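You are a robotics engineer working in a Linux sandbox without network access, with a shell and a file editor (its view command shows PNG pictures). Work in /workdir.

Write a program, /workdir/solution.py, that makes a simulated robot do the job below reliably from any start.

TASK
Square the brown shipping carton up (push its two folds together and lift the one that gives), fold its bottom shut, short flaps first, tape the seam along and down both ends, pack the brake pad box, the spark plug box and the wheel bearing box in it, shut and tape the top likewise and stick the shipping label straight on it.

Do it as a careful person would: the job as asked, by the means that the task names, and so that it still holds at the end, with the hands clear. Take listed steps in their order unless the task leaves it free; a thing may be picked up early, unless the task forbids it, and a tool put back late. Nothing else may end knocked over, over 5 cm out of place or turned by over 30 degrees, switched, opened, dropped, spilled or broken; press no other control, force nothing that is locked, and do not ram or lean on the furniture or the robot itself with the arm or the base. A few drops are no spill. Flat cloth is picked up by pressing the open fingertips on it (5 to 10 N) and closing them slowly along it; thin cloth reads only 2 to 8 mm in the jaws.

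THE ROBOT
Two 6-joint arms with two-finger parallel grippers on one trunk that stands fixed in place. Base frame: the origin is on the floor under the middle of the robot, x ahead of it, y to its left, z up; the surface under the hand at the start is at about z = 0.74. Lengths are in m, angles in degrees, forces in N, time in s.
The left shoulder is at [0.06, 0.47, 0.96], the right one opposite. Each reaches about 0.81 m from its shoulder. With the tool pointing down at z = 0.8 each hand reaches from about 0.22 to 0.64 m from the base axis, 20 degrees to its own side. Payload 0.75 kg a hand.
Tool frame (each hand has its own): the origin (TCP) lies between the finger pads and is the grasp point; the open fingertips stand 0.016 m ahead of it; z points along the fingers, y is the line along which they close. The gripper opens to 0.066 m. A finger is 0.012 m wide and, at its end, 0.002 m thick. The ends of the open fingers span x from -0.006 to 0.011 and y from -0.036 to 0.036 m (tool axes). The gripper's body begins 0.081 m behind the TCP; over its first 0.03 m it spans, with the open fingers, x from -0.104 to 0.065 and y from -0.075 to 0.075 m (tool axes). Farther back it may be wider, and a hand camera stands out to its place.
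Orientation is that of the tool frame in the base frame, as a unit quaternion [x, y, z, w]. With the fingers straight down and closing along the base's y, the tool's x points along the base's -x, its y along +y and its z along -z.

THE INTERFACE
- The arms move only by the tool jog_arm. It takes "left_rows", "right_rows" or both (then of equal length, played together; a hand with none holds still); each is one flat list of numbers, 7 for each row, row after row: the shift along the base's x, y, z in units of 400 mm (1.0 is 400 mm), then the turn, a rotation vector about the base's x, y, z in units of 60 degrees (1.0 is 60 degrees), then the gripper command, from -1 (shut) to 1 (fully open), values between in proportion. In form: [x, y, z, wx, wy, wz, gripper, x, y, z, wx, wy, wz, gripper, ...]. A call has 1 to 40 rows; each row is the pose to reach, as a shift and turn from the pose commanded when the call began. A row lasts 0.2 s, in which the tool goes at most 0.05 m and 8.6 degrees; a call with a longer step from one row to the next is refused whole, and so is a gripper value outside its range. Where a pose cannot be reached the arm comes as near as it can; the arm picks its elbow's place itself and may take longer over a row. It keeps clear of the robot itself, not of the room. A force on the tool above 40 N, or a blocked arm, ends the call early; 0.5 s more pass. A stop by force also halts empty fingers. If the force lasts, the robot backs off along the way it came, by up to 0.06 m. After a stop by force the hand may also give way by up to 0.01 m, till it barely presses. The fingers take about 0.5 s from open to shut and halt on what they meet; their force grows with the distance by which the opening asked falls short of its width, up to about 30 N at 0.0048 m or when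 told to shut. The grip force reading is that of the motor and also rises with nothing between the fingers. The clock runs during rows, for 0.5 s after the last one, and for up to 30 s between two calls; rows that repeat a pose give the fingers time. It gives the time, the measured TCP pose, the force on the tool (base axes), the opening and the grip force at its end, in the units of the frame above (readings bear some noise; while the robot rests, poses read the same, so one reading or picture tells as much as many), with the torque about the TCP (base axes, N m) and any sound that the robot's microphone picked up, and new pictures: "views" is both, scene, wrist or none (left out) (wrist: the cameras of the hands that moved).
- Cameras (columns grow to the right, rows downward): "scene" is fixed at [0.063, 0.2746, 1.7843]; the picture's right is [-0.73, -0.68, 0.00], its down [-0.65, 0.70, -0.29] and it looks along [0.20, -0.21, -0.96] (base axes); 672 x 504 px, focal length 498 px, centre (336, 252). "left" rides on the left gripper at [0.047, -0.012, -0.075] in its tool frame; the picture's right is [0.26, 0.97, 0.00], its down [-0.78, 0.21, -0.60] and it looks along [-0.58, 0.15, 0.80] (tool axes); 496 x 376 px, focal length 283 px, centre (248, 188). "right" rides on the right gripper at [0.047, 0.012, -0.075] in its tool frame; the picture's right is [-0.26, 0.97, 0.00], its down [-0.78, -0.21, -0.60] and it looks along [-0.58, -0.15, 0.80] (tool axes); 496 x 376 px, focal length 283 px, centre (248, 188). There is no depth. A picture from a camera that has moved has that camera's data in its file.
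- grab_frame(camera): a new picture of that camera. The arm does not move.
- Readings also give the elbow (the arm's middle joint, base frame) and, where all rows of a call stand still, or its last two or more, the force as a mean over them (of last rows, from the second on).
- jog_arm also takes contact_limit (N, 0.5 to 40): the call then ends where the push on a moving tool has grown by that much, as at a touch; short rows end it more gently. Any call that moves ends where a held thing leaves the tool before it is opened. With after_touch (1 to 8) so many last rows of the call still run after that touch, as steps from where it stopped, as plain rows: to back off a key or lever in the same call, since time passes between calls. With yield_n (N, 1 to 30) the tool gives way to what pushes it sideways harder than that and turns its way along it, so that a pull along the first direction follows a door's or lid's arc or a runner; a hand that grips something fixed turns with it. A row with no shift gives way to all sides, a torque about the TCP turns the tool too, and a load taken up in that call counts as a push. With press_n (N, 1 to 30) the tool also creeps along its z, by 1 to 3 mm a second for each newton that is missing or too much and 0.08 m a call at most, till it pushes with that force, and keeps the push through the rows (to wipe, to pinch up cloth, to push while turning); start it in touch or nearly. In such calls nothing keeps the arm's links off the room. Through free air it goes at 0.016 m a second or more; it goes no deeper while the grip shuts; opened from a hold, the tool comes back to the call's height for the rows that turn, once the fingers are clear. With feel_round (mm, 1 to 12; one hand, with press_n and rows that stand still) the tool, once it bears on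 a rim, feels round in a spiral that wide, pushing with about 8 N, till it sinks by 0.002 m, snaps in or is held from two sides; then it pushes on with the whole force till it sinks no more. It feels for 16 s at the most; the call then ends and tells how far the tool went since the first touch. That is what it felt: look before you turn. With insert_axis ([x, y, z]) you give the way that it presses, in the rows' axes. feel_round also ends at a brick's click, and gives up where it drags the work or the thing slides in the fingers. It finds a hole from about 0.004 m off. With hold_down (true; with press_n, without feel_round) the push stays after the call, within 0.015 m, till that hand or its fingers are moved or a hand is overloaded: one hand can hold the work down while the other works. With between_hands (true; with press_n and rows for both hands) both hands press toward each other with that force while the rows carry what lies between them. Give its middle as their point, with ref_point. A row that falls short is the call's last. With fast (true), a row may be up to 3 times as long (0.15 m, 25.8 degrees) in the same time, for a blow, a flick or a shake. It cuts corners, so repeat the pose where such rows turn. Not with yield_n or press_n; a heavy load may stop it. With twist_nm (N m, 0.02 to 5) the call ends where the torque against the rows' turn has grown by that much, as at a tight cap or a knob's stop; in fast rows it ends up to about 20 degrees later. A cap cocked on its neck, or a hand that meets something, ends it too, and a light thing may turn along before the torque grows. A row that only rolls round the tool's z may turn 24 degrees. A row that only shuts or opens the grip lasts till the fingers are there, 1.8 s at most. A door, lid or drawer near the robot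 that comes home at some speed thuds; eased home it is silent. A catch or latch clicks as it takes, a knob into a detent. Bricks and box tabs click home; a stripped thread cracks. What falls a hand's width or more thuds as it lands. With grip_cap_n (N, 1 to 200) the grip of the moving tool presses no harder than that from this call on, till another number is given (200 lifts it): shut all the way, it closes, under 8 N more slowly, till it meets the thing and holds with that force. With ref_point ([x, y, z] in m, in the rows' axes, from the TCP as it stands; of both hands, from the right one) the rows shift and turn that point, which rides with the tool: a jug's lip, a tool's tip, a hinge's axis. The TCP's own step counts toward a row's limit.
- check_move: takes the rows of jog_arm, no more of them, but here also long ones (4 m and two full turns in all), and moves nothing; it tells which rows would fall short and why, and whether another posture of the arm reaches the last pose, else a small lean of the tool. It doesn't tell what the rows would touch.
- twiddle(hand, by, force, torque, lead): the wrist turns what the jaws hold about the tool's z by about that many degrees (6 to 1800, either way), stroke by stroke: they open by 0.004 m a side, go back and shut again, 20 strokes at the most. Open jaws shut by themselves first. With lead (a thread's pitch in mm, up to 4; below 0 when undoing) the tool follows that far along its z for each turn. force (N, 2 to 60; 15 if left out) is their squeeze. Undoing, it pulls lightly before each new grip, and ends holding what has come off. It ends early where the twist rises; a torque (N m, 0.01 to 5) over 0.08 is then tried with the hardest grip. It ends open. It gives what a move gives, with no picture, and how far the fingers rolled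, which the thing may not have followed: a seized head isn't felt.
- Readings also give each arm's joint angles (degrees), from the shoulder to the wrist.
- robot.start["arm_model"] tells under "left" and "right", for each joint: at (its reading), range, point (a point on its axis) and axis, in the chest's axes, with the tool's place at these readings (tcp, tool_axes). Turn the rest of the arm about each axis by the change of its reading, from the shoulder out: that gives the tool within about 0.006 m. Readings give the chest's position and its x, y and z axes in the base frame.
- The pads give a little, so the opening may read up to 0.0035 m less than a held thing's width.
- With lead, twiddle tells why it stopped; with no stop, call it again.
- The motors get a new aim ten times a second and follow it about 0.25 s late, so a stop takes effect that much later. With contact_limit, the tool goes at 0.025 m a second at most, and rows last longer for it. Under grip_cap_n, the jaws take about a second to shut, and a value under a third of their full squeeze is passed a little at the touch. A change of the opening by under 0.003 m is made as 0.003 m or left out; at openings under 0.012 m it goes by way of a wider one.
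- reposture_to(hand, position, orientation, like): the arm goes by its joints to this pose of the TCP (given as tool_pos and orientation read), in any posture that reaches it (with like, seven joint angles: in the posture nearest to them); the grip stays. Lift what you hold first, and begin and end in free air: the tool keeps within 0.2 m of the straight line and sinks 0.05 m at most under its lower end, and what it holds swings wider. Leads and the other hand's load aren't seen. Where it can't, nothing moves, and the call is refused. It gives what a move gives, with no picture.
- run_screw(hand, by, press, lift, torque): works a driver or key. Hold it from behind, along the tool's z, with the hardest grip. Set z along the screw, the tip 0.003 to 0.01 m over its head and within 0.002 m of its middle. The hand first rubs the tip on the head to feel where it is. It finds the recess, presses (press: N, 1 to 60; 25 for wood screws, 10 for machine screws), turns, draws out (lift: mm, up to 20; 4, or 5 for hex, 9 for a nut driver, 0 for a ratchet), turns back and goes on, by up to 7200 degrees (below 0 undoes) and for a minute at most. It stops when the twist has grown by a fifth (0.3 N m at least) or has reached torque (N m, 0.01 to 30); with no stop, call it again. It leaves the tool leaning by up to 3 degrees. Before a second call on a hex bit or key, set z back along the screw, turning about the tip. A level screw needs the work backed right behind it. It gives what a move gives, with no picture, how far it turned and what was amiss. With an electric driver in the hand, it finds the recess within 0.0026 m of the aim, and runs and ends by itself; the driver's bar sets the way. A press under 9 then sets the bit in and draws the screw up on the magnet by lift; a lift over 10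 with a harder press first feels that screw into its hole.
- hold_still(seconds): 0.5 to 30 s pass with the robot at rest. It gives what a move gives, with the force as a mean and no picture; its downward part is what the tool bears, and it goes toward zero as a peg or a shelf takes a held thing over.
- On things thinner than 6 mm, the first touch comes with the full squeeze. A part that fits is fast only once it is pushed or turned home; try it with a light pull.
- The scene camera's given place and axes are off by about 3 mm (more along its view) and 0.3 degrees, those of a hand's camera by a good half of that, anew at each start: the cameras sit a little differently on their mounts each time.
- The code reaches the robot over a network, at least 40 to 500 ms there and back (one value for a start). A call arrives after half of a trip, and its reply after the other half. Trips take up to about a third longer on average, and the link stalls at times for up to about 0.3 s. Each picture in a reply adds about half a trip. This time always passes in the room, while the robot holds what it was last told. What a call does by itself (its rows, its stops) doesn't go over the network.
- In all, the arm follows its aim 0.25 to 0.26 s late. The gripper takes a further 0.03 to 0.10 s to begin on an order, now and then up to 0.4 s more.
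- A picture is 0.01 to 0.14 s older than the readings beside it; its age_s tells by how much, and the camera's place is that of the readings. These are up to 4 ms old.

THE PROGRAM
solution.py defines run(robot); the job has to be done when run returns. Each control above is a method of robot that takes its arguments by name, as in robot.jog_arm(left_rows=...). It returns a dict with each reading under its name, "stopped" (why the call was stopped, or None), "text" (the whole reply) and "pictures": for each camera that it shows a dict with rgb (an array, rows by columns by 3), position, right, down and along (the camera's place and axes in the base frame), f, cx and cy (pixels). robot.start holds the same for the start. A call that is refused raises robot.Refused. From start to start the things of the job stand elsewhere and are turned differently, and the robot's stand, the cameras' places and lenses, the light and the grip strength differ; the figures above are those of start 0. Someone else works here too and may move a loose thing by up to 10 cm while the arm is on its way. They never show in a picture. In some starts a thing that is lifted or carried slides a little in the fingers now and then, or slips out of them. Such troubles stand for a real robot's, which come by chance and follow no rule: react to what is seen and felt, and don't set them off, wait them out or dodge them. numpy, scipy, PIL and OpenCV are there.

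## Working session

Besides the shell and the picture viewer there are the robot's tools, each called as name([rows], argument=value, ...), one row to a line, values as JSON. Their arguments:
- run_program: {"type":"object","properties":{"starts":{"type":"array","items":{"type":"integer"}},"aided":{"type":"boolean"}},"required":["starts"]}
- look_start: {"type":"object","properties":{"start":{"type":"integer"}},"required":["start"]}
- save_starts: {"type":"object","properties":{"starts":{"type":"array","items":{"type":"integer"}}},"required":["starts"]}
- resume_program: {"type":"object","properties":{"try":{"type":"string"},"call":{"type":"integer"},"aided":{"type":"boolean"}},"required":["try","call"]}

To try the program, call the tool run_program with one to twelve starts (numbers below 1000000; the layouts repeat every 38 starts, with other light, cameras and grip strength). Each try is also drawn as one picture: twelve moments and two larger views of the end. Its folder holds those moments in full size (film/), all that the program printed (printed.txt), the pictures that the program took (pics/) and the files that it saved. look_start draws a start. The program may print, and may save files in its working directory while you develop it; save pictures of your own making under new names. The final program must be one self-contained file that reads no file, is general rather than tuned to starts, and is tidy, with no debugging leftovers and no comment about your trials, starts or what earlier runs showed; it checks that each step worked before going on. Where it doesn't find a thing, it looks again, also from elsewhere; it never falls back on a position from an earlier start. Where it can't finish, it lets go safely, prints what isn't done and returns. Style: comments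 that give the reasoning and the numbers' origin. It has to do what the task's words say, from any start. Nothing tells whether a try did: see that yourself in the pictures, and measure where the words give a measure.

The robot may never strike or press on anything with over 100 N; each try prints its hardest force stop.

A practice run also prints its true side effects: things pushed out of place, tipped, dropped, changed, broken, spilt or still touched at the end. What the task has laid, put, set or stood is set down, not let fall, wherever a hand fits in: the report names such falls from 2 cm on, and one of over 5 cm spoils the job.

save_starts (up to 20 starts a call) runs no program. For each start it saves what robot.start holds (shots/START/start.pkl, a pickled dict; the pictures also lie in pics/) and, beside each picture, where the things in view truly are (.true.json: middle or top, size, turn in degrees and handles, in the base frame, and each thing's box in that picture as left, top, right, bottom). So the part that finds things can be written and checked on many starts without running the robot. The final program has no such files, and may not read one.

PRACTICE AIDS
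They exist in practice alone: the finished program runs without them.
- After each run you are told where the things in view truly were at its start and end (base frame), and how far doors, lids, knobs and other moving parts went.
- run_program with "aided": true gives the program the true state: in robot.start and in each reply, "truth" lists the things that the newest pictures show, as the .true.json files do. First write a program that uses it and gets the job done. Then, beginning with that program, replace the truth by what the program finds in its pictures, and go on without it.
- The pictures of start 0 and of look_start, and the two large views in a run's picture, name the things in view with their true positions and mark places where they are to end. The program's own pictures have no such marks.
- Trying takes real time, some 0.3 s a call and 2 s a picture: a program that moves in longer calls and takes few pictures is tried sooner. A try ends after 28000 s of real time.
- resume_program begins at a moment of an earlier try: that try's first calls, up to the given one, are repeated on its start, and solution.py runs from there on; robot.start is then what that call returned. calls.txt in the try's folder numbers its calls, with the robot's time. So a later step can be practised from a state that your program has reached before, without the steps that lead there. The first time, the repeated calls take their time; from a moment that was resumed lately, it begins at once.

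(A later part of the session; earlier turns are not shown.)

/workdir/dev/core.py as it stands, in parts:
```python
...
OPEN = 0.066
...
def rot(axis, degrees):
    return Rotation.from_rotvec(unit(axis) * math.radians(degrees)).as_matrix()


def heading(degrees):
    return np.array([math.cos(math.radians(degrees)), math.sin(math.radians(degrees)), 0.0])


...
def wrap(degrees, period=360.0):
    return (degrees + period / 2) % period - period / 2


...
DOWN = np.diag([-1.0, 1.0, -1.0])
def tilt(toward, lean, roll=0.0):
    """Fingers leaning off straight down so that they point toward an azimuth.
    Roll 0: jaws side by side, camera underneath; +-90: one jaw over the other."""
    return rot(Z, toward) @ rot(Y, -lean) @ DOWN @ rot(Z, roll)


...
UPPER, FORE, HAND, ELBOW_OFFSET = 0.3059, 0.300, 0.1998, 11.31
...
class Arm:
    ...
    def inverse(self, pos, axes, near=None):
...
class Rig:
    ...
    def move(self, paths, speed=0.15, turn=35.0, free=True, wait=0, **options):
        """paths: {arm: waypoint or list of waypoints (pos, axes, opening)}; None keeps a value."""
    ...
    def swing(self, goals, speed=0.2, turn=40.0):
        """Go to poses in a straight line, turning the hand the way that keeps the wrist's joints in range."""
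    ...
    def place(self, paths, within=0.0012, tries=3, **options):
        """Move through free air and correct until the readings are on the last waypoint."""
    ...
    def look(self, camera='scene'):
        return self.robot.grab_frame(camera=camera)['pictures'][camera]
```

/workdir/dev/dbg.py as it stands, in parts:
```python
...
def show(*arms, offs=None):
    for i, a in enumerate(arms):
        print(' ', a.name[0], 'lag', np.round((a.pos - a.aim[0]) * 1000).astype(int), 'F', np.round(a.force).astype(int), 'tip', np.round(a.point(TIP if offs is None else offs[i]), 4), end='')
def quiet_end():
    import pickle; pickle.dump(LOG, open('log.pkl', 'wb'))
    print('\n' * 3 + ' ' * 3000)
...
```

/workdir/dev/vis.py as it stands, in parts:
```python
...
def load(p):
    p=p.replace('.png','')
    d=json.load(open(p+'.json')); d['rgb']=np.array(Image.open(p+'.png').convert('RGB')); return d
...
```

View /tmp/m.png

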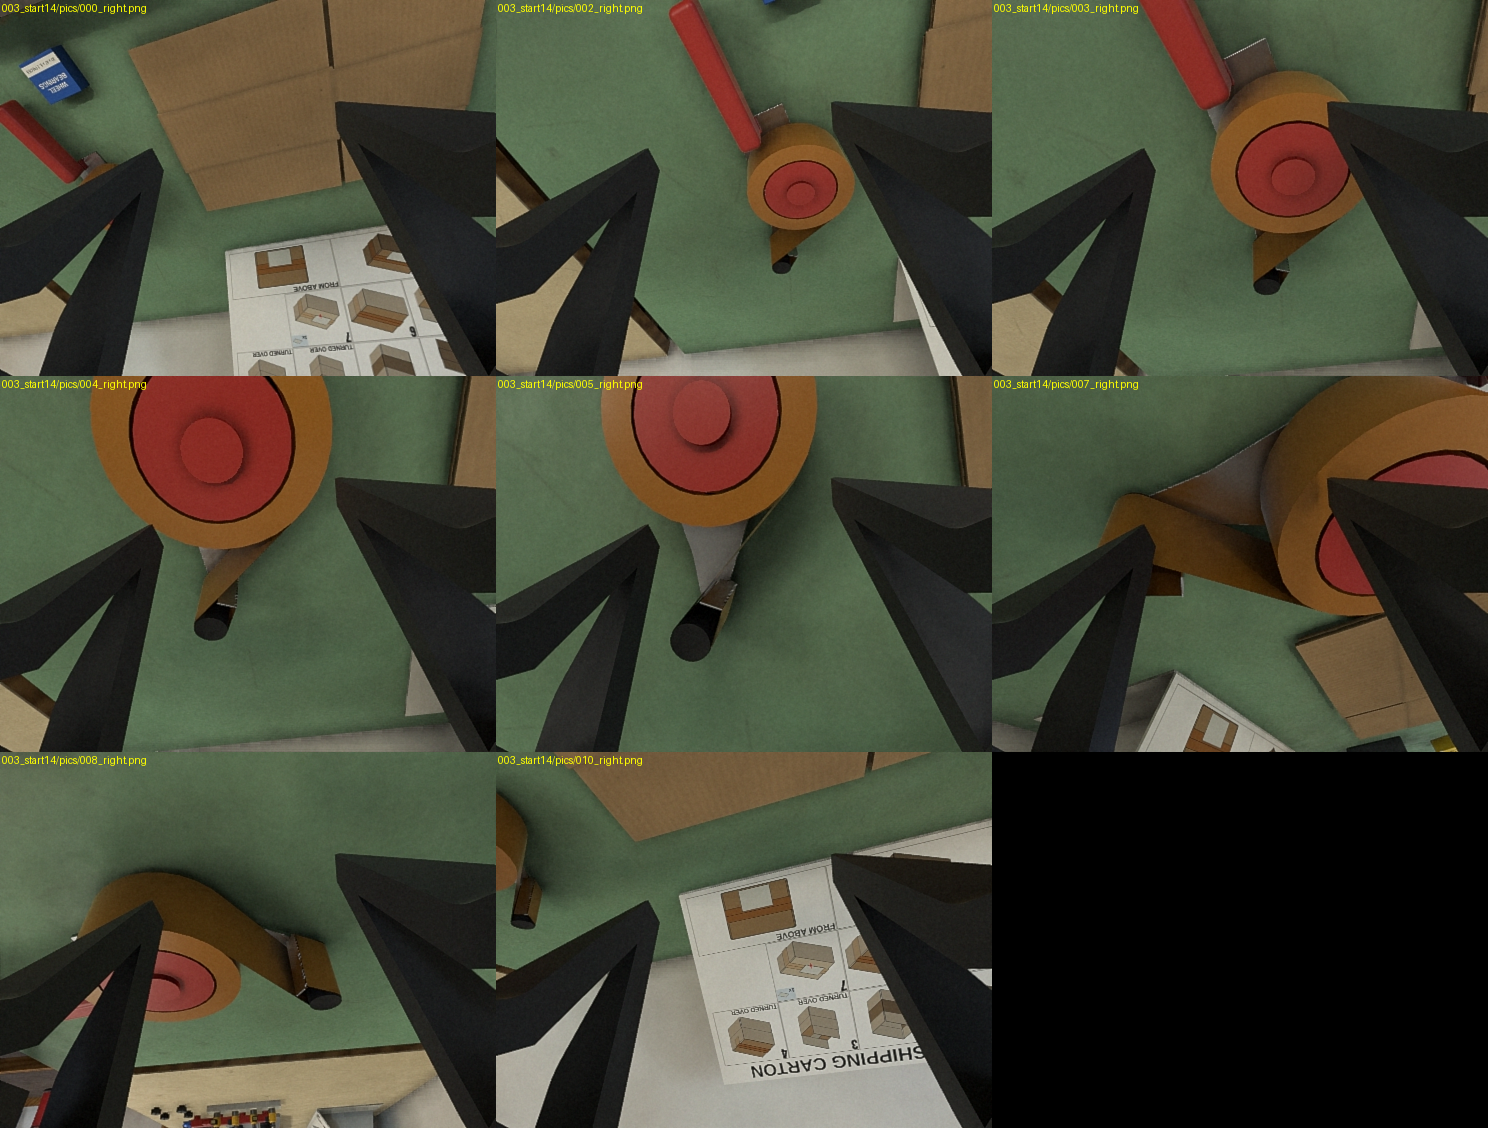

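```bash
cd /workdir; ls; ls dev; wc -l dev/*.py
```

```text
dev
pics
runs
shots
solution.py
start0
core.py
dbg.py
e1.py
e2.py
e3.py
e4.py
e5.py
e6.py
e7.py
e8.py
last.sh
layouts.py
lib0.py
mont.py
vis.py
  259 dev/core.py
   22 dev/dbg.py
   21 dev/e1.py
   16 dev/e2.py
   18 dev/e3.py
   12 dev/e4.py
   26 dev/e5.py
   23 dev/e6.py
   22 dev/e7.py
   29 dev/e8.py
   22 dev/layouts.py
  146 dev/lib0.py
   20 dev/mont.py
   23 dev/vis.py
  659 total
```

```bash
cd /workdir; cat dev/core.py
```

```text
import math

import cv2
import numpy as np
from scipy import ndimage, optimize
from scipy.spatial.transform import Rotation

LOG, CLIPS = [], []  # DEBUG
X, Y, Z = np.eye(3)
TABLE = 0.74
OPEN = 0.066


# ---------------------------------------------------------------- geometry

def unit(v):
    v = np.asarray(v, float)
    return v / np.linalg.norm(v)


def rot(axis, degrees):
    return Rotation.from_rotvec(unit(axis) * math.radians(degrees)).as_matrix()


def heading(degrees):
    return np.array([math.cos(math.radians(degrees)), math.sin(math.radians(degrees)), 0.0])


def azimuth(v):
    return math.degrees(math.atan2(v[1], v[0]))


def wrap(degrees, period=360.0):
    return (degrees + period / 2) % period - period / 2


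def turn_between(a, b):
    """Rotation vector in degrees that takes orientation a to b."""
    return np.degrees(Rotation.from_matrix(b @ a.T).as_rotvec())


DOWN = np.diag([-1.0, 1.0, -1.0])


def tilt(toward, lean, roll=0.0):
    """Fingers leaning off straight down so that they point toward an azimuth.
    Roll 0: jaws side by side, camera underneath; +-90: one jaw over the other."""
    return rot(Z, toward) @ rot(Y, -lean) @ DOWN @ rot(Z, roll)


TIP = np.array([0.0, 0.0, 0.0155])


def at(point, axes, offset=TIP):
    """The tool pose that puts a point of the tool (the shut fingertips) at a place."""
    return np.asarray(point, float) - axes @ offset, axes


# ---------------------------------------------------------------- the arms

UPPER, FORE, HAND, ELBOW_OFFSET = 0.3059, 0.300, 0.1998, 11.31
JOINT_RANGE = np.array([[-175, 175], [-104, 70], [2, 178], [-175, 175], [-105, 126], [-175, 175]])
FRICTION = np.array([0.27, 0.50, 0.42, 0.11, 0.11, 0.28])
SOFTNESS = np.array([0.82, 0.30, 0.30, 0.75, 0.30, 2.0])
SLACK = np.zeros(3)


class Arm:
    def __init__(self, name, reading):
        self.name = name
        self.side = 1 if name == 'left' else -1
        self.shoulder = np.array([0.06, 0.47 * self.side, 0.96])
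        self.read(reading)
        self.grip = self.width
        self.slack = np.zeros(6)
        self.push = np.zeros(3)
        self.command = (self.forward(self.joints + self.sag(self.joints))[0], DOWN)
        self.aim = (self.pos, self.axes)

    def read(self, reading):
        self.pos = np.array(reading[self.name + '_tool_pos'], float)
        self.axes = Rotation.from_quat(reading[self.name + '_orientation']).as_matrix()
        self.force = np.array(reading[self.name + '_wrist_force'], float)
        self.width = reading[self.name + '_width']
        self.squeeze = reading[self.name + '_grasp_force']
        q = np.delete(reading[self.name + '_joint angles'], 2).astype(float)
        q[[0, 3, 5]] *= -self.side
        self.joints = self.inverse(self.pos, self.axes, q)

    def point(self, offset=TIP):
        return self.pos + self.axes @ offset

    def forward(self, q):
        waist = rot(Z, q[0])
        fore = waist @ rot(Y, q[1] + q[2])
        axes = fore @ rot(Z, q[3]) @ rot(Y, q[4]) @ rot(Z, q[5])
        elbow = self.shoulder + UPPER * (waist @ rot(Y, q[1] + ELBOW_OFFSET))[:, 2]
        return elbow + FORE * fore[:, 2] + HAND * axes[:, 2], axes

    def inverse(self, pos, axes, near=None):
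        w = pos - HAND * axes[:, 2] - self.shoulder
        d = min(np.linalg.norm(w), UPPER + FORE - 1e-6)
        waist = azimuth(w)
        pitch = math.degrees(math.atan2(math.hypot(w[0], w[1]), w[2]))
        upper = pitch - math.degrees(math.acos((UPPER ** 2 + d * d - FORE ** 2) / (2 * UPPER * d)))
        fore = pitch + math.degrees(math.acos((FORE ** 2 + d * d - UPPER ** 2) / (2 * FORE * d)))
        m = (rot(Z, waist) @ rot(Y, fore)).T @ axes
        wrist = np.degrees([math.atan2(m[1, 2], m[0, 2]), math.acos(np.clip(m[2, 2], -1, 1)),
                            math.atan2(m[2, 1], -m[2, 0])])
        if near is not None:
            both = [near[3:] + wrap(c - near[3:]) for c in (wrist, wrist * [1, -1, 1] + [180, 0, 180])]
            wrist = min(both, key=lambda c: np.abs(c - near[3:]).sum())
        return np.r_[waist, upper - ELBOW_OFFSET, fore - upper + ELBOW_OFFSET, wrist]

    def sag(self, q):
        """Degrees to add to each joint to make up for the arm's weight."""
        upper, fore, roll, bend = np.radians([q[1] + ELBOW_OFFSET, q[1] + q[2], q[3], q[4]])
        elbow, wrist = UPPER * math.sin(upper), FORE * math.sin(fore)
        hand = HAND * (math.sin(fore) * math.cos(bend) + math.cos(fore) * math.cos(roll) * math.sin(bend))
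        return np.array([0, -2.9 * elbow - 1.8 * wrist - 1.3 * hand, -1.8 * wrist - 1.0 * hand,
                         2.5 * HAND * math.sin(fore) * math.sin(roll) * math.sin(bend),
                         -1.6 * HAND * (math.cos(fore) * math.sin(bend) + math.sin(fore) * math.cos(roll) * math.cos(bend)), 0])

    def strain(self, q, push):
        """Degrees to add to each joint so that the tool pushes with this force."""
        if not push.any():
            return np.zeros(6)
        here = self.forward(q)[0]
        levers = np.array([self.forward(q + 0.01 * e)[0] - here for e in np.eye(6)]) / math.radians(0.01)
        return SOFTNESS * (levers @ push)

    def lead(self, path):
        """The commands under which the tool follows these poses."""
        before = self.inverse(*self.aim, self.joints)
        slack, out = self.slack, []
        for pos, axes, grip, push in path:
            q = np.clip(self.inverse(pos, axes, before), JOINT_RANGE[:, 0] + 4, JOINT_RANGE[:, 1] - 4)
            if np.abs(q - self.inverse(pos, axes, before)).max() > 1: CLIPS.append((self.name, np.round(self.inverse(pos, axes, before))))  # DEBUG
            slack = np.clip(slack + 15 * (q - before), -FRICTION, FRICTION)
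            before = q
            out.append((*self.forward(q + self.sag(q) + slack + self.strain(q, push)), grip, push, slack, (pos, axes)))
        return out

    def learn(self):
        """After a move through free air: whatever is left between aim and reading is an
        error in the estimate of the command."""
        q = self.joints
        model = self.forward(q + self.sag(q) + self.slack + self.strain(q, self.push))
        self.command = model
        self.aim = (self.pos, self.axes)

    def rebase(self):
        """After a stop the robot takes the measured pose as its command."""
        self.command = self.aim = (self.pos, self.axes)
        self.push = np.zeros(3)
        self.slack = np.clip(-self.sag(self.joints), -FRICTION, FRICTION)


class Rig:
    def __init__(self, robot):
        self.robot = robot
        self.reading = robot.start
        self.left, self.right = Arm('left', robot.start), Arm('right', robot.start)
        self.arms = (self.left, self.right)

    def move(self, paths, speed=0.15, turn=35.0, free=True, wait=0, **options):
        """paths: {arm: waypoint or list of waypoints (pos, axes, opening)}; None keeps a value."""
        paths = {a: [w] if isinstance(w, tuple) else list(w) for a, w in paths.items()}
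        dense = {a: [] for a in paths}
        now = {a: (*a.aim, a.grip, a.push) for a in paths}
        for i in range(max(map(len, paths.values()))):
            goal = {}
            for a, w in paths.items():
                target = (tuple(w[min(i, len(w) - 1)]) + (None,) * 3)[:4]
                goal[a] = tuple(c if t is None else np.asarray(t, float)
                                for c, t in zip(now[a], target))
            turns = {a: turn_between(now[a][1], goal[a][1]) for a in paths}
            n = max(1, *(math.ceil(max(np.linalg.norm(goal[a][0] - now[a][0]) / speed,
                                       np.linalg.norm(turns[a]) / turn,
                                       np.linalg.norm(goal[a][3] - now[a][3]) / 15) / 0.2 - 1e-6) for a in paths))
            for a in paths:
                for f in np.arange(1, n + 1) / n:
                    dense[a].append((now[a][0] + f * (goal[a][0] - now[a][0]),
                                     Rotation.from_rotvec(np.radians(f * turns[a])).as_matrix() @ now[a][1],
                                     *(now[a][k] + f * (goal[a][k] - now[a][k]) for k in (2, 3))))
            now = goal
        rows = {a: a.lead(dense[a] + dense[a][-1:] * wait) for a in paths}
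        if CLIPS: print('CLIP', len(CLIPS), CLIPS[len(CLIPS) // 2]); CLIPS.clear()  # DEBUG
        done = self._play(rows, options)
        if done and free:
            for a in paths:
                a.learn()
        return done

    def _play(self, rows, options):
        # split any step that the lead has made longer than a row may be (0.05 m, 8.6 degrees)
        steps, last = {a: [] for a in rows}, {a: a.command for a in rows}
        for i in range(len(next(iter(rows.values())))):
            turns = {a: turn_between(last[a][1], rows[a][i][1]) for a in rows}
            n = max(math.ceil(max(np.linalg.norm(rows[a][i][0] - last[a][0]) / 0.049,
                                  np.linalg.norm(turns[a]) / 8.5, 0.1)) for a in rows)
            for a in rows:
                for f in np.arange(1, n + 1) / n:
                    steps[a].append((last[a][0] + f * (rows[a][i][0] - last[a][0]),
                                     Rotation.from_rotvec(np.radians(f * turns[a])).as_matrix() @ last[a][1],
                                     *rows[a][i][2:]))
                last[a] = rows[a][i][:2]
        total, first = len(next(iter(steps.values()))), 0
        while first < total:
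            end = first + 1
            while end < min(total, first + 40) and all(
                    np.linalg.norm(turn_between(a.command[1], steps[a][end][1])) < 170 for a in rows):
                end += 1
            call = {a.name + '_rows': [float(v) for pos, axes, grip, *_ in steps[a][first:end]
                                       for v in (*((pos - a.command[0]) / 0.4), *(turn_between(a.command[1], axes) / 60),
                                                 np.clip(2 * grip / OPEN - 1, -1, 1))] for a in rows}
            self.reading = self.robot.jog_arm(**call, **options)
            for a in self.arms:
                a.read(self.reading)
            for a in rows:
                pos, axes, a.grip, a.push, a.slack, a.aim = steps[a][end - 1]
                a.command = (pos, axes)
            LOG.extend((a.name, a.inverse(*a.command, a.joints) - a.sag(a.joints), a.joints, a.force, self.reading[a.name + '_moment']) for a in rows)  # DEBUG
            rem = [l for l in self.reading['text'].split('\n') if l and not l.startswith(('left_', 'right_', 'chest', 'time_s', 'left joints', 'right joints', 'stops so far'))]  # DEBUG
            if rem: print('REMARK', self.reading['time_s'], rem)  # DEBUG
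            if self.reading['stopped']:
                for a in rows:
                    a.rebase()
                return False
            if 'out of reach' in self.reading['text']:
                for a in rows:
                    a.push = np.zeros(3)
                    a.learn()
                return False
            first = end
        return True

    def swing(self, goals, speed=0.2, turn=40.0):
        """Go to poses in a straight line, turning the hand the way that keeps the wrist's joints in range."""
        paths = {}
        for a, goal in goals.items():
            start, end = a.inverse(*a.aim, a.joints), a.inverse(*goal[:2])
            paths[a] = [(a.aim[0] + f * (goal[0] - a.aim[0]), a.forward(start + f * (end - start))[1], *goal[2:])
                        for f in np.arange(1, 9) / 8]
        return self.move(paths, speed=speed, turn=turn)

    def place(self, paths, within=0.0012, tries=3, **options):
        """Move through free air and correct until the readings are on the last waypoint."""
        if not self.move(paths, **options):
            return False
        goals = {a: (w if isinstance(w, tuple) else w[-1])[:2] for a, w in paths.items()}
        for _ in range(tries):
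            off = {a: g for a, g in goals.items() if np.linalg.norm(g[0] - a.pos) > within}
            if not off or not self.move(off):
                break
        return all(np.linalg.norm(g[0] - a.pos) < within + 0.003 for a, g in goals.items())

    def look(self, camera='scene'):
        return self.robot.grab_frame(camera=camera)['pictures'][camera]
```

```bash
cd /workdir; cat dev/dbg.py dev/e8.py dev/last.sh dev/mont.py dev/vis.py
```

```text
np.set_printoptions(linewidth=200, suppress=True, precision=4)
def truth(rig, cam='scene'):
    r = rig.robot.grab_frame(camera=cam)
    return {t['name'].replace('brown shipping carton', 'C').replace(' flap', '').replace('bottom', 'bot').replace('C ', ''): t for t in r.get('truth', [])}
def state(rig, cam='scene', names=()):
    T = truth(rig, cam)
    a = T['left wall']['now'] if 'left wall' in T else (T['right wall']['now'] if 'right wall' in T else (180 - T['back wall']['now'] if 'back wall' in T else None))
    c = T.get('C', {})
    print('  t', rig.reading['time_s'], 'ang', a, c.get('centre'), 'yaw', c.get('yaw'), 'tilt', c.get('tilt'), {k: v['now'] for k, v in sorted(T.items()) if k.endswith(('top', 'bot')) and abs(v['now']) > 1},
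          [(k, v.get('centre'), v.get('yaw'), v.get('tilt')) for k, v in T.items() if any(n in k for n in names)] or '')
    T['ang'] = a
    return T
def show(*arms, offs=None):
    for i, a in enumerate(arms):
        print(' ', a.name[0], 'lag', np.round((a.pos - a.aim[0]) * 1000).astype(int), 'F', np.round(a.force).astype(int), 'tip', np.round(a.point(TIP if offs is None else offs[i]), 4), end='')
def quiet_end():
    import pickle; pickle.dump(LOG, open('log.pkl', 'wb'))
    print('\n' * 3 + ' ' * 3000)
def jaw(axes, toward):
    """offset of the open fingertip that lies toward a direction"""
    return np.array([0, 0.033 * np.sign(axes[:, 1] @ toward), 0.0155])
def run(robot):
    rig=Rig(robot); L,R=rig.arms
    cx,cy=0.408,0.105
    RL=tilt(-90,25,-90); RR=tilt(90,22,90)
    oL=jaw(RL,Y); oR=jaw(RR,-Y); yl=cy+0.12; yr=cy-0.29
    rig.move({L:at([cx,yl+0.02,0.88],RL,oL)+(OPEN,),R:at([cx,yr-0.02,0.86],RR,oR)+(OPEN,)})
    rig.move({L:at([cx,yl+0.014,0.755],RL,oL),R:at([cx,yr-0.018,0.755],RR,oR)},speed=0.1)
    rig.move({L:at([cx,yl+0.014,0.736],RL,oL),R:at([cx,yr-0.018,0.733],RR,oR)},speed=0.02,free=False)
    zl=L.point(oL)[2]; zr=R.point(oR)[2]; hl,hr=0.0025,0.009; print(zl,zr)
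    for d in (0.012,0.009,0.006,0.003):
        rig.move({L:at([cx,yl+d,zl+hl],RL,oL),R:at([cx,yr-d,zr+hr],RR,oR)},speed=0.02)
    def both(a,F,shift=0,w=OPEN,lean=25):
        t=math.radians(a); A=np.array([cx,yl-shift,zl+hl]); C=np.array([cx,yl-shift-0.24-0.17*math.cos(t),zr+0.003+0.17*math.sin(t)])
        f=F*unit(A-C); RR=tilt(90,max(22,a-70),90)
        return at(A,tilt(-90,lean,-90),oL*[1,w/OPEN,1])+(w,-Y*abs(f[1])),at(C,RR,oR)+(None,f)
    def go(seq,speed=0.04,**kw):
        w=[both(*s) for s in seq]; rig.move({L:[x[0] for x in w],R:[x[1] for x in w]},speed=speed,free=False,**kw); show(L,R,offs=(oL*[1,L.width/OPEN,1],oR)); return state(rig)
    go([(2,0),(2,14)])
    go([(8,14)])
    go([(18,12,0.02,OPEN,30)])
    go([(30,10,0.04,OPEN,40)])
    go([(40,9,0.05,OPEN,48)])
    go([(50,8,0.06,OPEN,56)])
    go([(50,3,0.06,OPEN,56)])
    go([(45,0,0.06,OPEN,56),(35,0,0.06,OPEN,56)])
    go([(25,0,0.06,OPEN,56)])
    go([(15,0,0.06,OPEN,56),(5,0,0.06,OPEN,56)])
    robot.hold_still(seconds=5); state(rig)
    quiet_end()
#!/bin/bash
# last.sh [n]: printed text of the newest run(s)
for d in $(ls -d /workdir/runs/* | tail -${1:-1}); do echo "== $d"; grep -v '^ *$' $d/printed.txt | sed 's/  */ /g' | cut -c1-${2:-260}; done
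#!/usr/bin/env python3
"""mont.py [-c cols] [-s scale] files... -> /tmp/m.png"""
import sys,os
from PIL import Image,ImageDraw
a=sys.argv[1:]; cols=3; sc=1.0; out='/tmp/m.png'; crop=None
while a and a[0].startswith('-'):
    if a[0]=='-c': cols=int(a[1])
    if a[0]=='-s': sc=float(a[1])
    if a[0]=='-o': out=a[1]
    if a[0]=='-r': crop=tuple(map(int,a[1].split(',')))
    a=a[2:]
if os.path.exists(out): os.remove(out)
ims=[Image.open(f).convert('RGB') for f in a]
if crop: ims=[i.crop(crop) for i in ims]
ims=[i.resize((int(i.width*sc),int(i.height*sc)),Image.LANCZOS) for i in ims]
w=max(i.width for i in ims); h=max(i.height for i in ims); cols=min(cols,len(ims))
W=Image.new('RGB',(w*cols,h*((len(ims)+cols-1)//cols)))
for k,(i,f) in enumerate(zip(ims,a)):
    ImageDraw.Draw(i).text((2,2),'/'.join(f.split('/')[-3:])[-36:],fill=(255,255,0)); W.paste(i,((k%cols)*w,(k//cols)*h))
W.save(out); print(W.size)
import numpy as np, json, cv2
from PIL import Image
def load(p):
    p=p.replace('.png','')
    d=json.load(open(p+'.json')); d['rgb']=np.array(Image.open(p+'.png').convert('RGB')); return d
def proj(c,P):
    Q=np.asarray(P,float)-c['position']; z=Q@np.array(c['along'])
    return np.stack([c['cx']+c['f']*(Q@np.array(c['right']))/z,c['cy']+c['f']*(Q@np.array(c['down']))/z],-1)
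def ray(c,u,v): return np.array(c['along'])+(u-c['cx'])/c['f']*np.array(c['right'])+(v-c['cy'])/c['f']*np.array(c['down'])
def onz(c,u,v,z):
    r=ray(c,u,v); return np.array(c['position'])+r*(z-c['position'][2])/r[2]
def rect(c,o,ax,ay,w,h,res):
    i,j=np.meshgrid((np.arange(int(w/res))+.5)*res,(np.arange(int(h/res))+.5)*res)
    P=np.array(o)+i[...,None]*np.array(ax)+j[...,None]*np.array(ay)
    uv=proj(c,P).astype(np.float32)-0.5
    return cv2.remap(c['rgb'],uv[...,0],uv[...,1],cv2.INTER_CUBIC)
def grid(im,res,step,x0,y0,sx=1,sy=1):
    im=im.copy(); h,w=im.shape[:2]
    for k in range(int(w*res/step)+1):
        x=int(k*step/res); o=im.copy(); cv2.line(o,(x,0),(x,h),(255,255,255),1); im=cv2.addWeighted(o,.25,im,.75,0); cv2.putText(im,'%d'%round((x0+sx*k*step)*1000),(x+1,10),0,0.35,(255,255,0))
    for k in range(int(h*res/step)+1):
        y=int(k*step/res); o=im.copy(); cv2.line(o,(0,y),(w,y),(255,255,255),1); im=cv2.addWeighted(o,.25,im,.75,0); cv2.putText(im,'%d'%round((y0+sy*k*step)*1000),(1,y+10),0,0.35,(255,255,0))
    return im
```

View /workdir/start0/pics/000_scene.png

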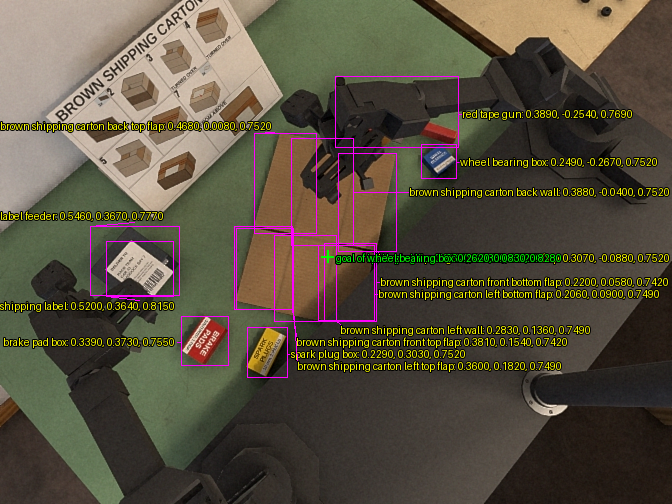

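```bash
cd /workdir; ls runs; ls runs/*023* ; cat shots/14/pics/000_scene.true.json | head -c 6000; cat dev/layouts.py
```

```text
003_start14
004_start14
005_start14
006_start14
007_start7
008_start14
009_start14
010_start7
011_start7
012_start7
013_start7
014_start7
015_start14
015_start7
016_start7
017_start7
018_start7
019_start14
020_start14
021_start14
022_start14
023_start14
calls.txt
film
film.png
log.pkl
pics
printed.txt
solution.py
{"time_s": 0.0, "things": [{"name": "brown shipping carton", "centre": [0.408, 0.105, 0.742], "size": [0.24, 0.101, 0.004], "yaw": -90.0, "tilt": 0, "foot_top_z": [0.74, 0.743]}, {"name": "brake pad box", "centre": [0.298, 0.289, 0.755], "size": [0.082, 0.052, 0.03], "yaw": -132.0, "tilt": 0, "foot_top_z": [0.74, 0.77], "box": [218, 316, 261, 343]}, {"name": "brown shipping carton inside", "top": [0.363, 0.105, 0.828], "size": [0.228, 0.158], "yaw": -90.0}, {"name": "spark plug box", "centre": [0.37, 0.435, 0.752], "size": [0.088, 0.044, 0.024], "yaw": 118.0, "tilt": 0, "foot_top_z": [0.74, 0.764], "box": [143, 326, 184, 374]}, {"name": "wheel bearing box", "centre": [0.273, -0.29, 0.752], "size": [0.054, 0.054, 0.024], "yaw": -84.0, "tilt": 0, "foot_top_z": [0.74, 0.764], "box": [421, 163, 454, 195]}, {"name": "shipping label", "centre": [0.493, 0.355, 0.815], "size": [0.076, 0.114, 0.0], "yaw": -90.0, "tilt": 0, "foot_top_z": [0.814, 0.816], "box": [122, 245, 183, 306]}, {"name": "brown shipping carton back bottom flap", "centre": [0.314, -0.065, 0.752], "handles": [[0.279, -0.104, 0.752]], "moves": "turns", "axis": [0.0, -1.0, 0.0], "pivot": [0.357, -0.065, 0.752], "now": 0.0, "shut_open": [90.0, 0.0], "box": [307, 182, 406, 269]}, {"name": "label feeder", "centre": [0.519, 0.355, 0.777], "size": [0.12, 0.118, 0.075], "yaw": -90.0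, "tilt": 0, "foot_top_z": [0.74, 0.815], "box": [112, 231, 192, 310]}, {"name": "brown shipping carton back wall", "centre": [0.408, -0.065, 0.752], "moves": "turns", "axis": [-1.0, 0.0, 0.0], "pivot": [0.408, -0.185, 0.75], "now": 178.0, "shut_open": [90.0, 0.0], "box": [277, 162, 382, 243]}, {"name": "brown shipping carton front bottom flap", "centre": [0.314, 0.105, 0.742], "handles": [[0.279, 0.144, 0.742]], "moves": "turns", "axis": [0.0, 1.0, 0.0], "pivot": [0.357, 0.105, 0.742], "now": 0.0, "shut_open": [90.0, 0.0], "box": [253, 243, 353, 319]}, {"name": "brown shipping carton left bottom flap", "centre": [0.318, 0.14, 0.749], "handles": [[0.283, 0.113, 0.75]], "moves": "turns", "axis": [0.0, -1.0, 0.03], "pivot": [0.361, 0.14, 0.749], "now": 0.0, "shut_open": [90.0, 0.0], "box": [248, 242, 328, 317]}, {"name": "brown shipping carton left wall", "centre": [0.408, 0.14, 0.749], "moves": "turns", "axis": [-1.0, 0.0, 0.0], "pivot": [0.408, 0.055, 0.75], "now": 2.0, "shut_open": [90.0, 0.0], "box": [220, 214, 304, 290]}, {"name": "brown shipping carton back top flap", "centre": [0.502, -0.065, 0.752], "handles": [[0.537, -0.065, 0.752]], "moves": "turns", "axis": [0.0, 1.0, 0.0], "pivot": [0.459, -0.065, 0.752], "now": 0.0, "shut_open": [90.0, 0.0], "box": [256, 132, 349, 212]}, {"name": "brown shipping carton front top flap", "centre": [0.502, 0.105, 0.742], "handles": [[0.537, 0.105, 0.742]], "moves": "turns", "axis": [0.0, -1.0, 0.0], "pivot": [0.459, 0.105, 0.742], "now": 0.0, "shut_open": [90.0, 0.0], "box": [199, 189, 278, 255]}, {"name": "brown shipping carton left top flap", "centre": [0.498, 0.14, 0.749], "handles": [[0.533, 0.14, 0.749]], "moves": "turns", "axis": [0.0, 1.0, -0.03], "pivot": [0.455, 0.14, 0.749], "now": 0.0, "shut_open": [90.0, 0.0], "box":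 [200, 190, 278, 259]}, {"name": "red tape gun", "centre": [0.432, -0.331, 0.769], "size": [0.307, 0.125, 0.058], "yaw": 10.0, "tilt": 0, "foot_top_z": [0.74, 0.798], "handles": [[0.343, -0.364, 0.769]], "box": [366, 70, 463, 157]}]}import json,glob,numpy as np,cv2
def things(s):
    T={}
    for f in glob.glob(f'/workdir/shots/{s}/pics/*.true.json'):
        for t in json.load(open(f))['things']: T[t['name']]=t
    return T
def rectpts(c,size,yaw,off=(0,0)):
    a=np.radians(yaw); u=np.array([np.cos(a),np.sin(a)]); v=np.array([-u[1],u[0]])
    return np.array([np.array(c[:2])+u*(off[0]+i*size[0]/2)+v*(off[1]+j*size[1]/2) for i,j in((1,1),(1,-1),(-1,-1),(-1,1))])
if __name__=='__main__':
    S=230; W,H=int(1.2*S),int(0.68*S); im=np.full((H*7,W*6,3),255,np.uint8)
    for s in range(38):
        T=things(s); ox,oy=(s%6)*W,(s//6)*H
        def px(P): return np.int32(np.c_[ox+(0.6-P[:,1])*S,oy+(0.76-P[:,0])*S])
        cv2.rectangle(im,(ox,oy),(ox+W,oy+H),(0,0,0)); cv2.putText(im,str(s),(ox+3,oy+14),0,0.5,(0,0,0))
        cv2.polylines(im,[px(np.array([[0.16,-.6],[0.16,.6]]))],0,(128,128,128)); cv2.polylines(im,[px(np.array([[0.16,0],[0.7,0]]))],0,(200,200,200))
        for n,t in T.items():
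            if n=='brown shipping carton': cv2.polylines(im,[px(rectpts(t['centre'],(0.41,0.274),t['yaw'],(0.085,0)))],1,(30,100,160),2)
            elif 'carton' not in n and 'centre' in t:
                col={'brak':(0,0,255),'spar':(0,190,220),'whee':(255,0,0),'ship':(150,150,150),'labe':(80,0,0),'red ':(200,0,200)}.get(n[:4],(0,0,0))
                cv2.polylines(im,[px(rectpts(t['centre'],t['size'],t['yaw']))],1,col,2)
    cv2.imwrite('/tmp/m.png',im)
```

```bash
cd /workdir; ls runs/003_start14/pics | head -50; python dev/mont.py -c 3 -s 1 $(ls runs/003_start14/pics/*right.png | tail -6)
```

```text
000_left.json
000_left.png
000_right.json
000_right.png
000_scene.json
000_scene.png
001_scene.json
001_scene.png
002_right.json
002_right.png
003_right.json
003_right.png
004_right.json
004_right.png
005_right.json
005_right.png
007_right.json
007_right.png
008_right.json
008_right.png
010_right.json
010_right.png
011_left.json
011_left.png
013_left.json
013_left.png
014_left.json
014_left.png
(1488, 752)
```

View /tmp/m.png

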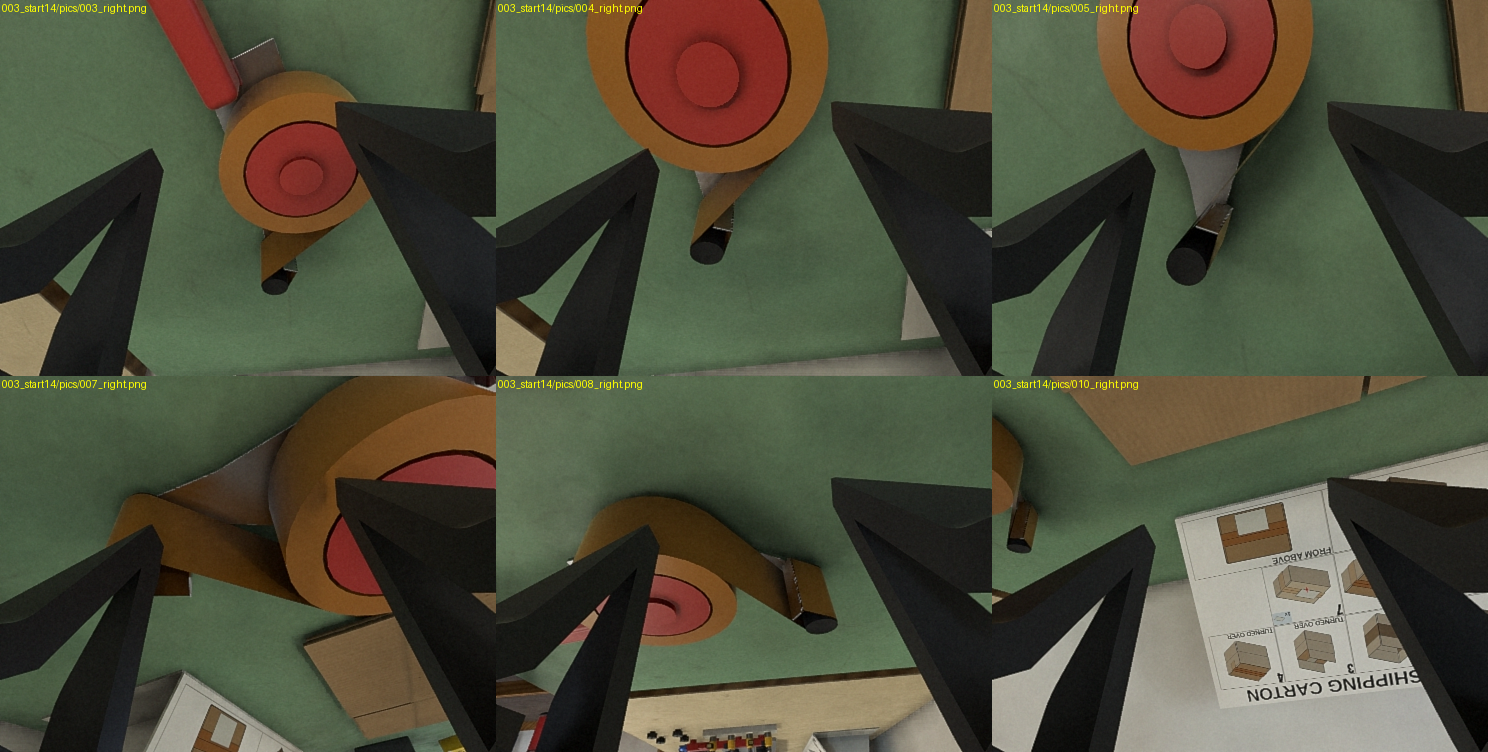

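```bash
cd /workdir; cat > dev/kin.py <<'E'
import pickle,sys
sys.path.insert(0,'/workdir/dev')
from core import *
np.set_printoptions(linewidth=200, suppress=True, precision=3)
_st=pickle.load(open('/workdir/shots/14/start.pkl','rb'))
L,R=Arm('left',_st),Arm('right',_st)
def both(a,pos,axes):
    q=a.inverse(pos,axes); q2=q.copy(); q2[3:]=wrap(q[3:]*[1,-1,1]+[180,0,180])
    d=np.linalg.norm(pos-HAND*axes[:,2]-a.shoulder)
    return q,q2,d
E
cat > /tmp/k1.py <<'E'
from kin import *
def gunaxes(toward,psi,lean=0):
    # tool z along azimuth 'toward'; gun x down at psi=0
    z=-heading(toward); x=-Z; G=np.c_[x,np.cross(z,x),z]
    return G@rot(Z,psi)
ROLLER=np.array([0.1415,-0.0485,0]); GRIP=np.array([-0.045,-0.017,0])
for name,T in (('cam on handle side',DOWN),('cam on roll side',np.diag([1.,-1,-1]))):
  print(name)
  for toward,pts in ((0,[((0.42,-0.17,0.87),5),((0.42,-0.17,0.93),5),((0.42,-0.05,0.93),20),((0.42,0.07,0.93),55),((0.42,0.07,0.87),55),((0.42,0.07,0.87),30)]),
                     (90,[((0.52,0.0,0.87),5),((0.52,0,0.93),5),((0.4,0,0.93),20),((0.28,0,0.93),55),((0.28,0,0.87),55),((0.28,0,0.87),30)])):
    print(' toward',toward)
    for p,psi in pts:
        G=gunaxes(toward,psi); pos=np.array(p)+G@(GRIP-ROLLER); q,q2,d=both(R,pos,G@T)
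        print('  ',p,psi,pos,np.round(q),np.round(q2[3:]),round(d,3))
E
cd dev; python /tmp/k1.py 2>&1 || PYTHONPATH=/workdir/dev python /tmp/k1.py
```

```text
Traceback (most recent call last):
  File "/tmp/k1.py", line 1, in <module>
    from kin import *
ModuleNotFoundError: No module named 'kin'Traceback (most recent call last):
  File "/tmp/k1.py", line 1, in <module>
    from kin import *
  File "/workdir/dev/kin.py", line 3, in <module>
    from core import *
  File "/workdir/dev/core.py", line 3, in <module>
    import cv2
ModuleNotFoundError: No module named 'cv2'
```

```bash
cd /workdir; cat >> dev/dbg.py <<'E'
def gunaxes(toward, psi, lean=0):
    z = -heading(toward); x = -Z; G = np.c_[x, np.cross(z, x), z]
    return rot(heading(toward + 90), lean) @ G @ rot(Z, psi)
def raw(rig, cam='scene', keys=('gun', 'tape')):
    r = rig.robot.grab_frame(camera=cam)
    for t in r.get('truth', []):
        if any(k in t['name'] for k in keys): print('   ', {k: v for k, v in t.items() if k not in ('box',)})
E
cat > dev/e9.py <<'E'
def run(robot):
    rig=Rig(robot); L,R=rig.arms
    ROLLER=np.array([0.1415,-0.0485,0]); GRIP=np.array([-0.045,-0.017,0])
    G0=rot(Z,10); c=np.array([0.432,-0.331,0.769]); p=c+G0@GRIP; A=G0@DOWN
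    rig.move({R:(p+0.1*Z,A,OPEN),L:([0.40,0.17,0.90],tilt(-90,35,0),OPEN)})
    rig.place({R:(p+0.03*Z,A)},speed=0.1)
    rig.place({R:(p-0.004*Z,A)},speed=0.05); show(R); raw(rig)
    rig.move({R:(None,None,0)},wait=5,free=False); show(R); print(R.width,R.squeeze); raw(rig)
    rig.move({R:(p+0.03*Z,A)},speed=0.04,free=False); show(R); print(R.width,rig.reading['right_moment']); raw(rig)
    rig.move({R:(p+0.15*Z,A)},speed=0.1,free=False); show(R); print(R.width,rig.reading['right_moment']); raw(rig)
    def pose(P,psi):
        G=gunaxes(0,psi); return np.array(P)+G@(GRIP-ROLLER),G@DOWN
    rig.move({R:(p+0.28*Z,A)},speed=0.1,free=False); show(R); raw(rig)
    rig.swing({R:pose([0.408,-0.15,0.85],20)}); show(R); raw(rig); rig.look('left')
    rig.place({R:pose([0.408,-0.15,0.80],20)}); show(R); raw(rig); rig.look('left')
    quiet_end()
E
cat dev/core.py dev/dbg.py dev/e9.py > solution.py
```

```text
(no output)
```

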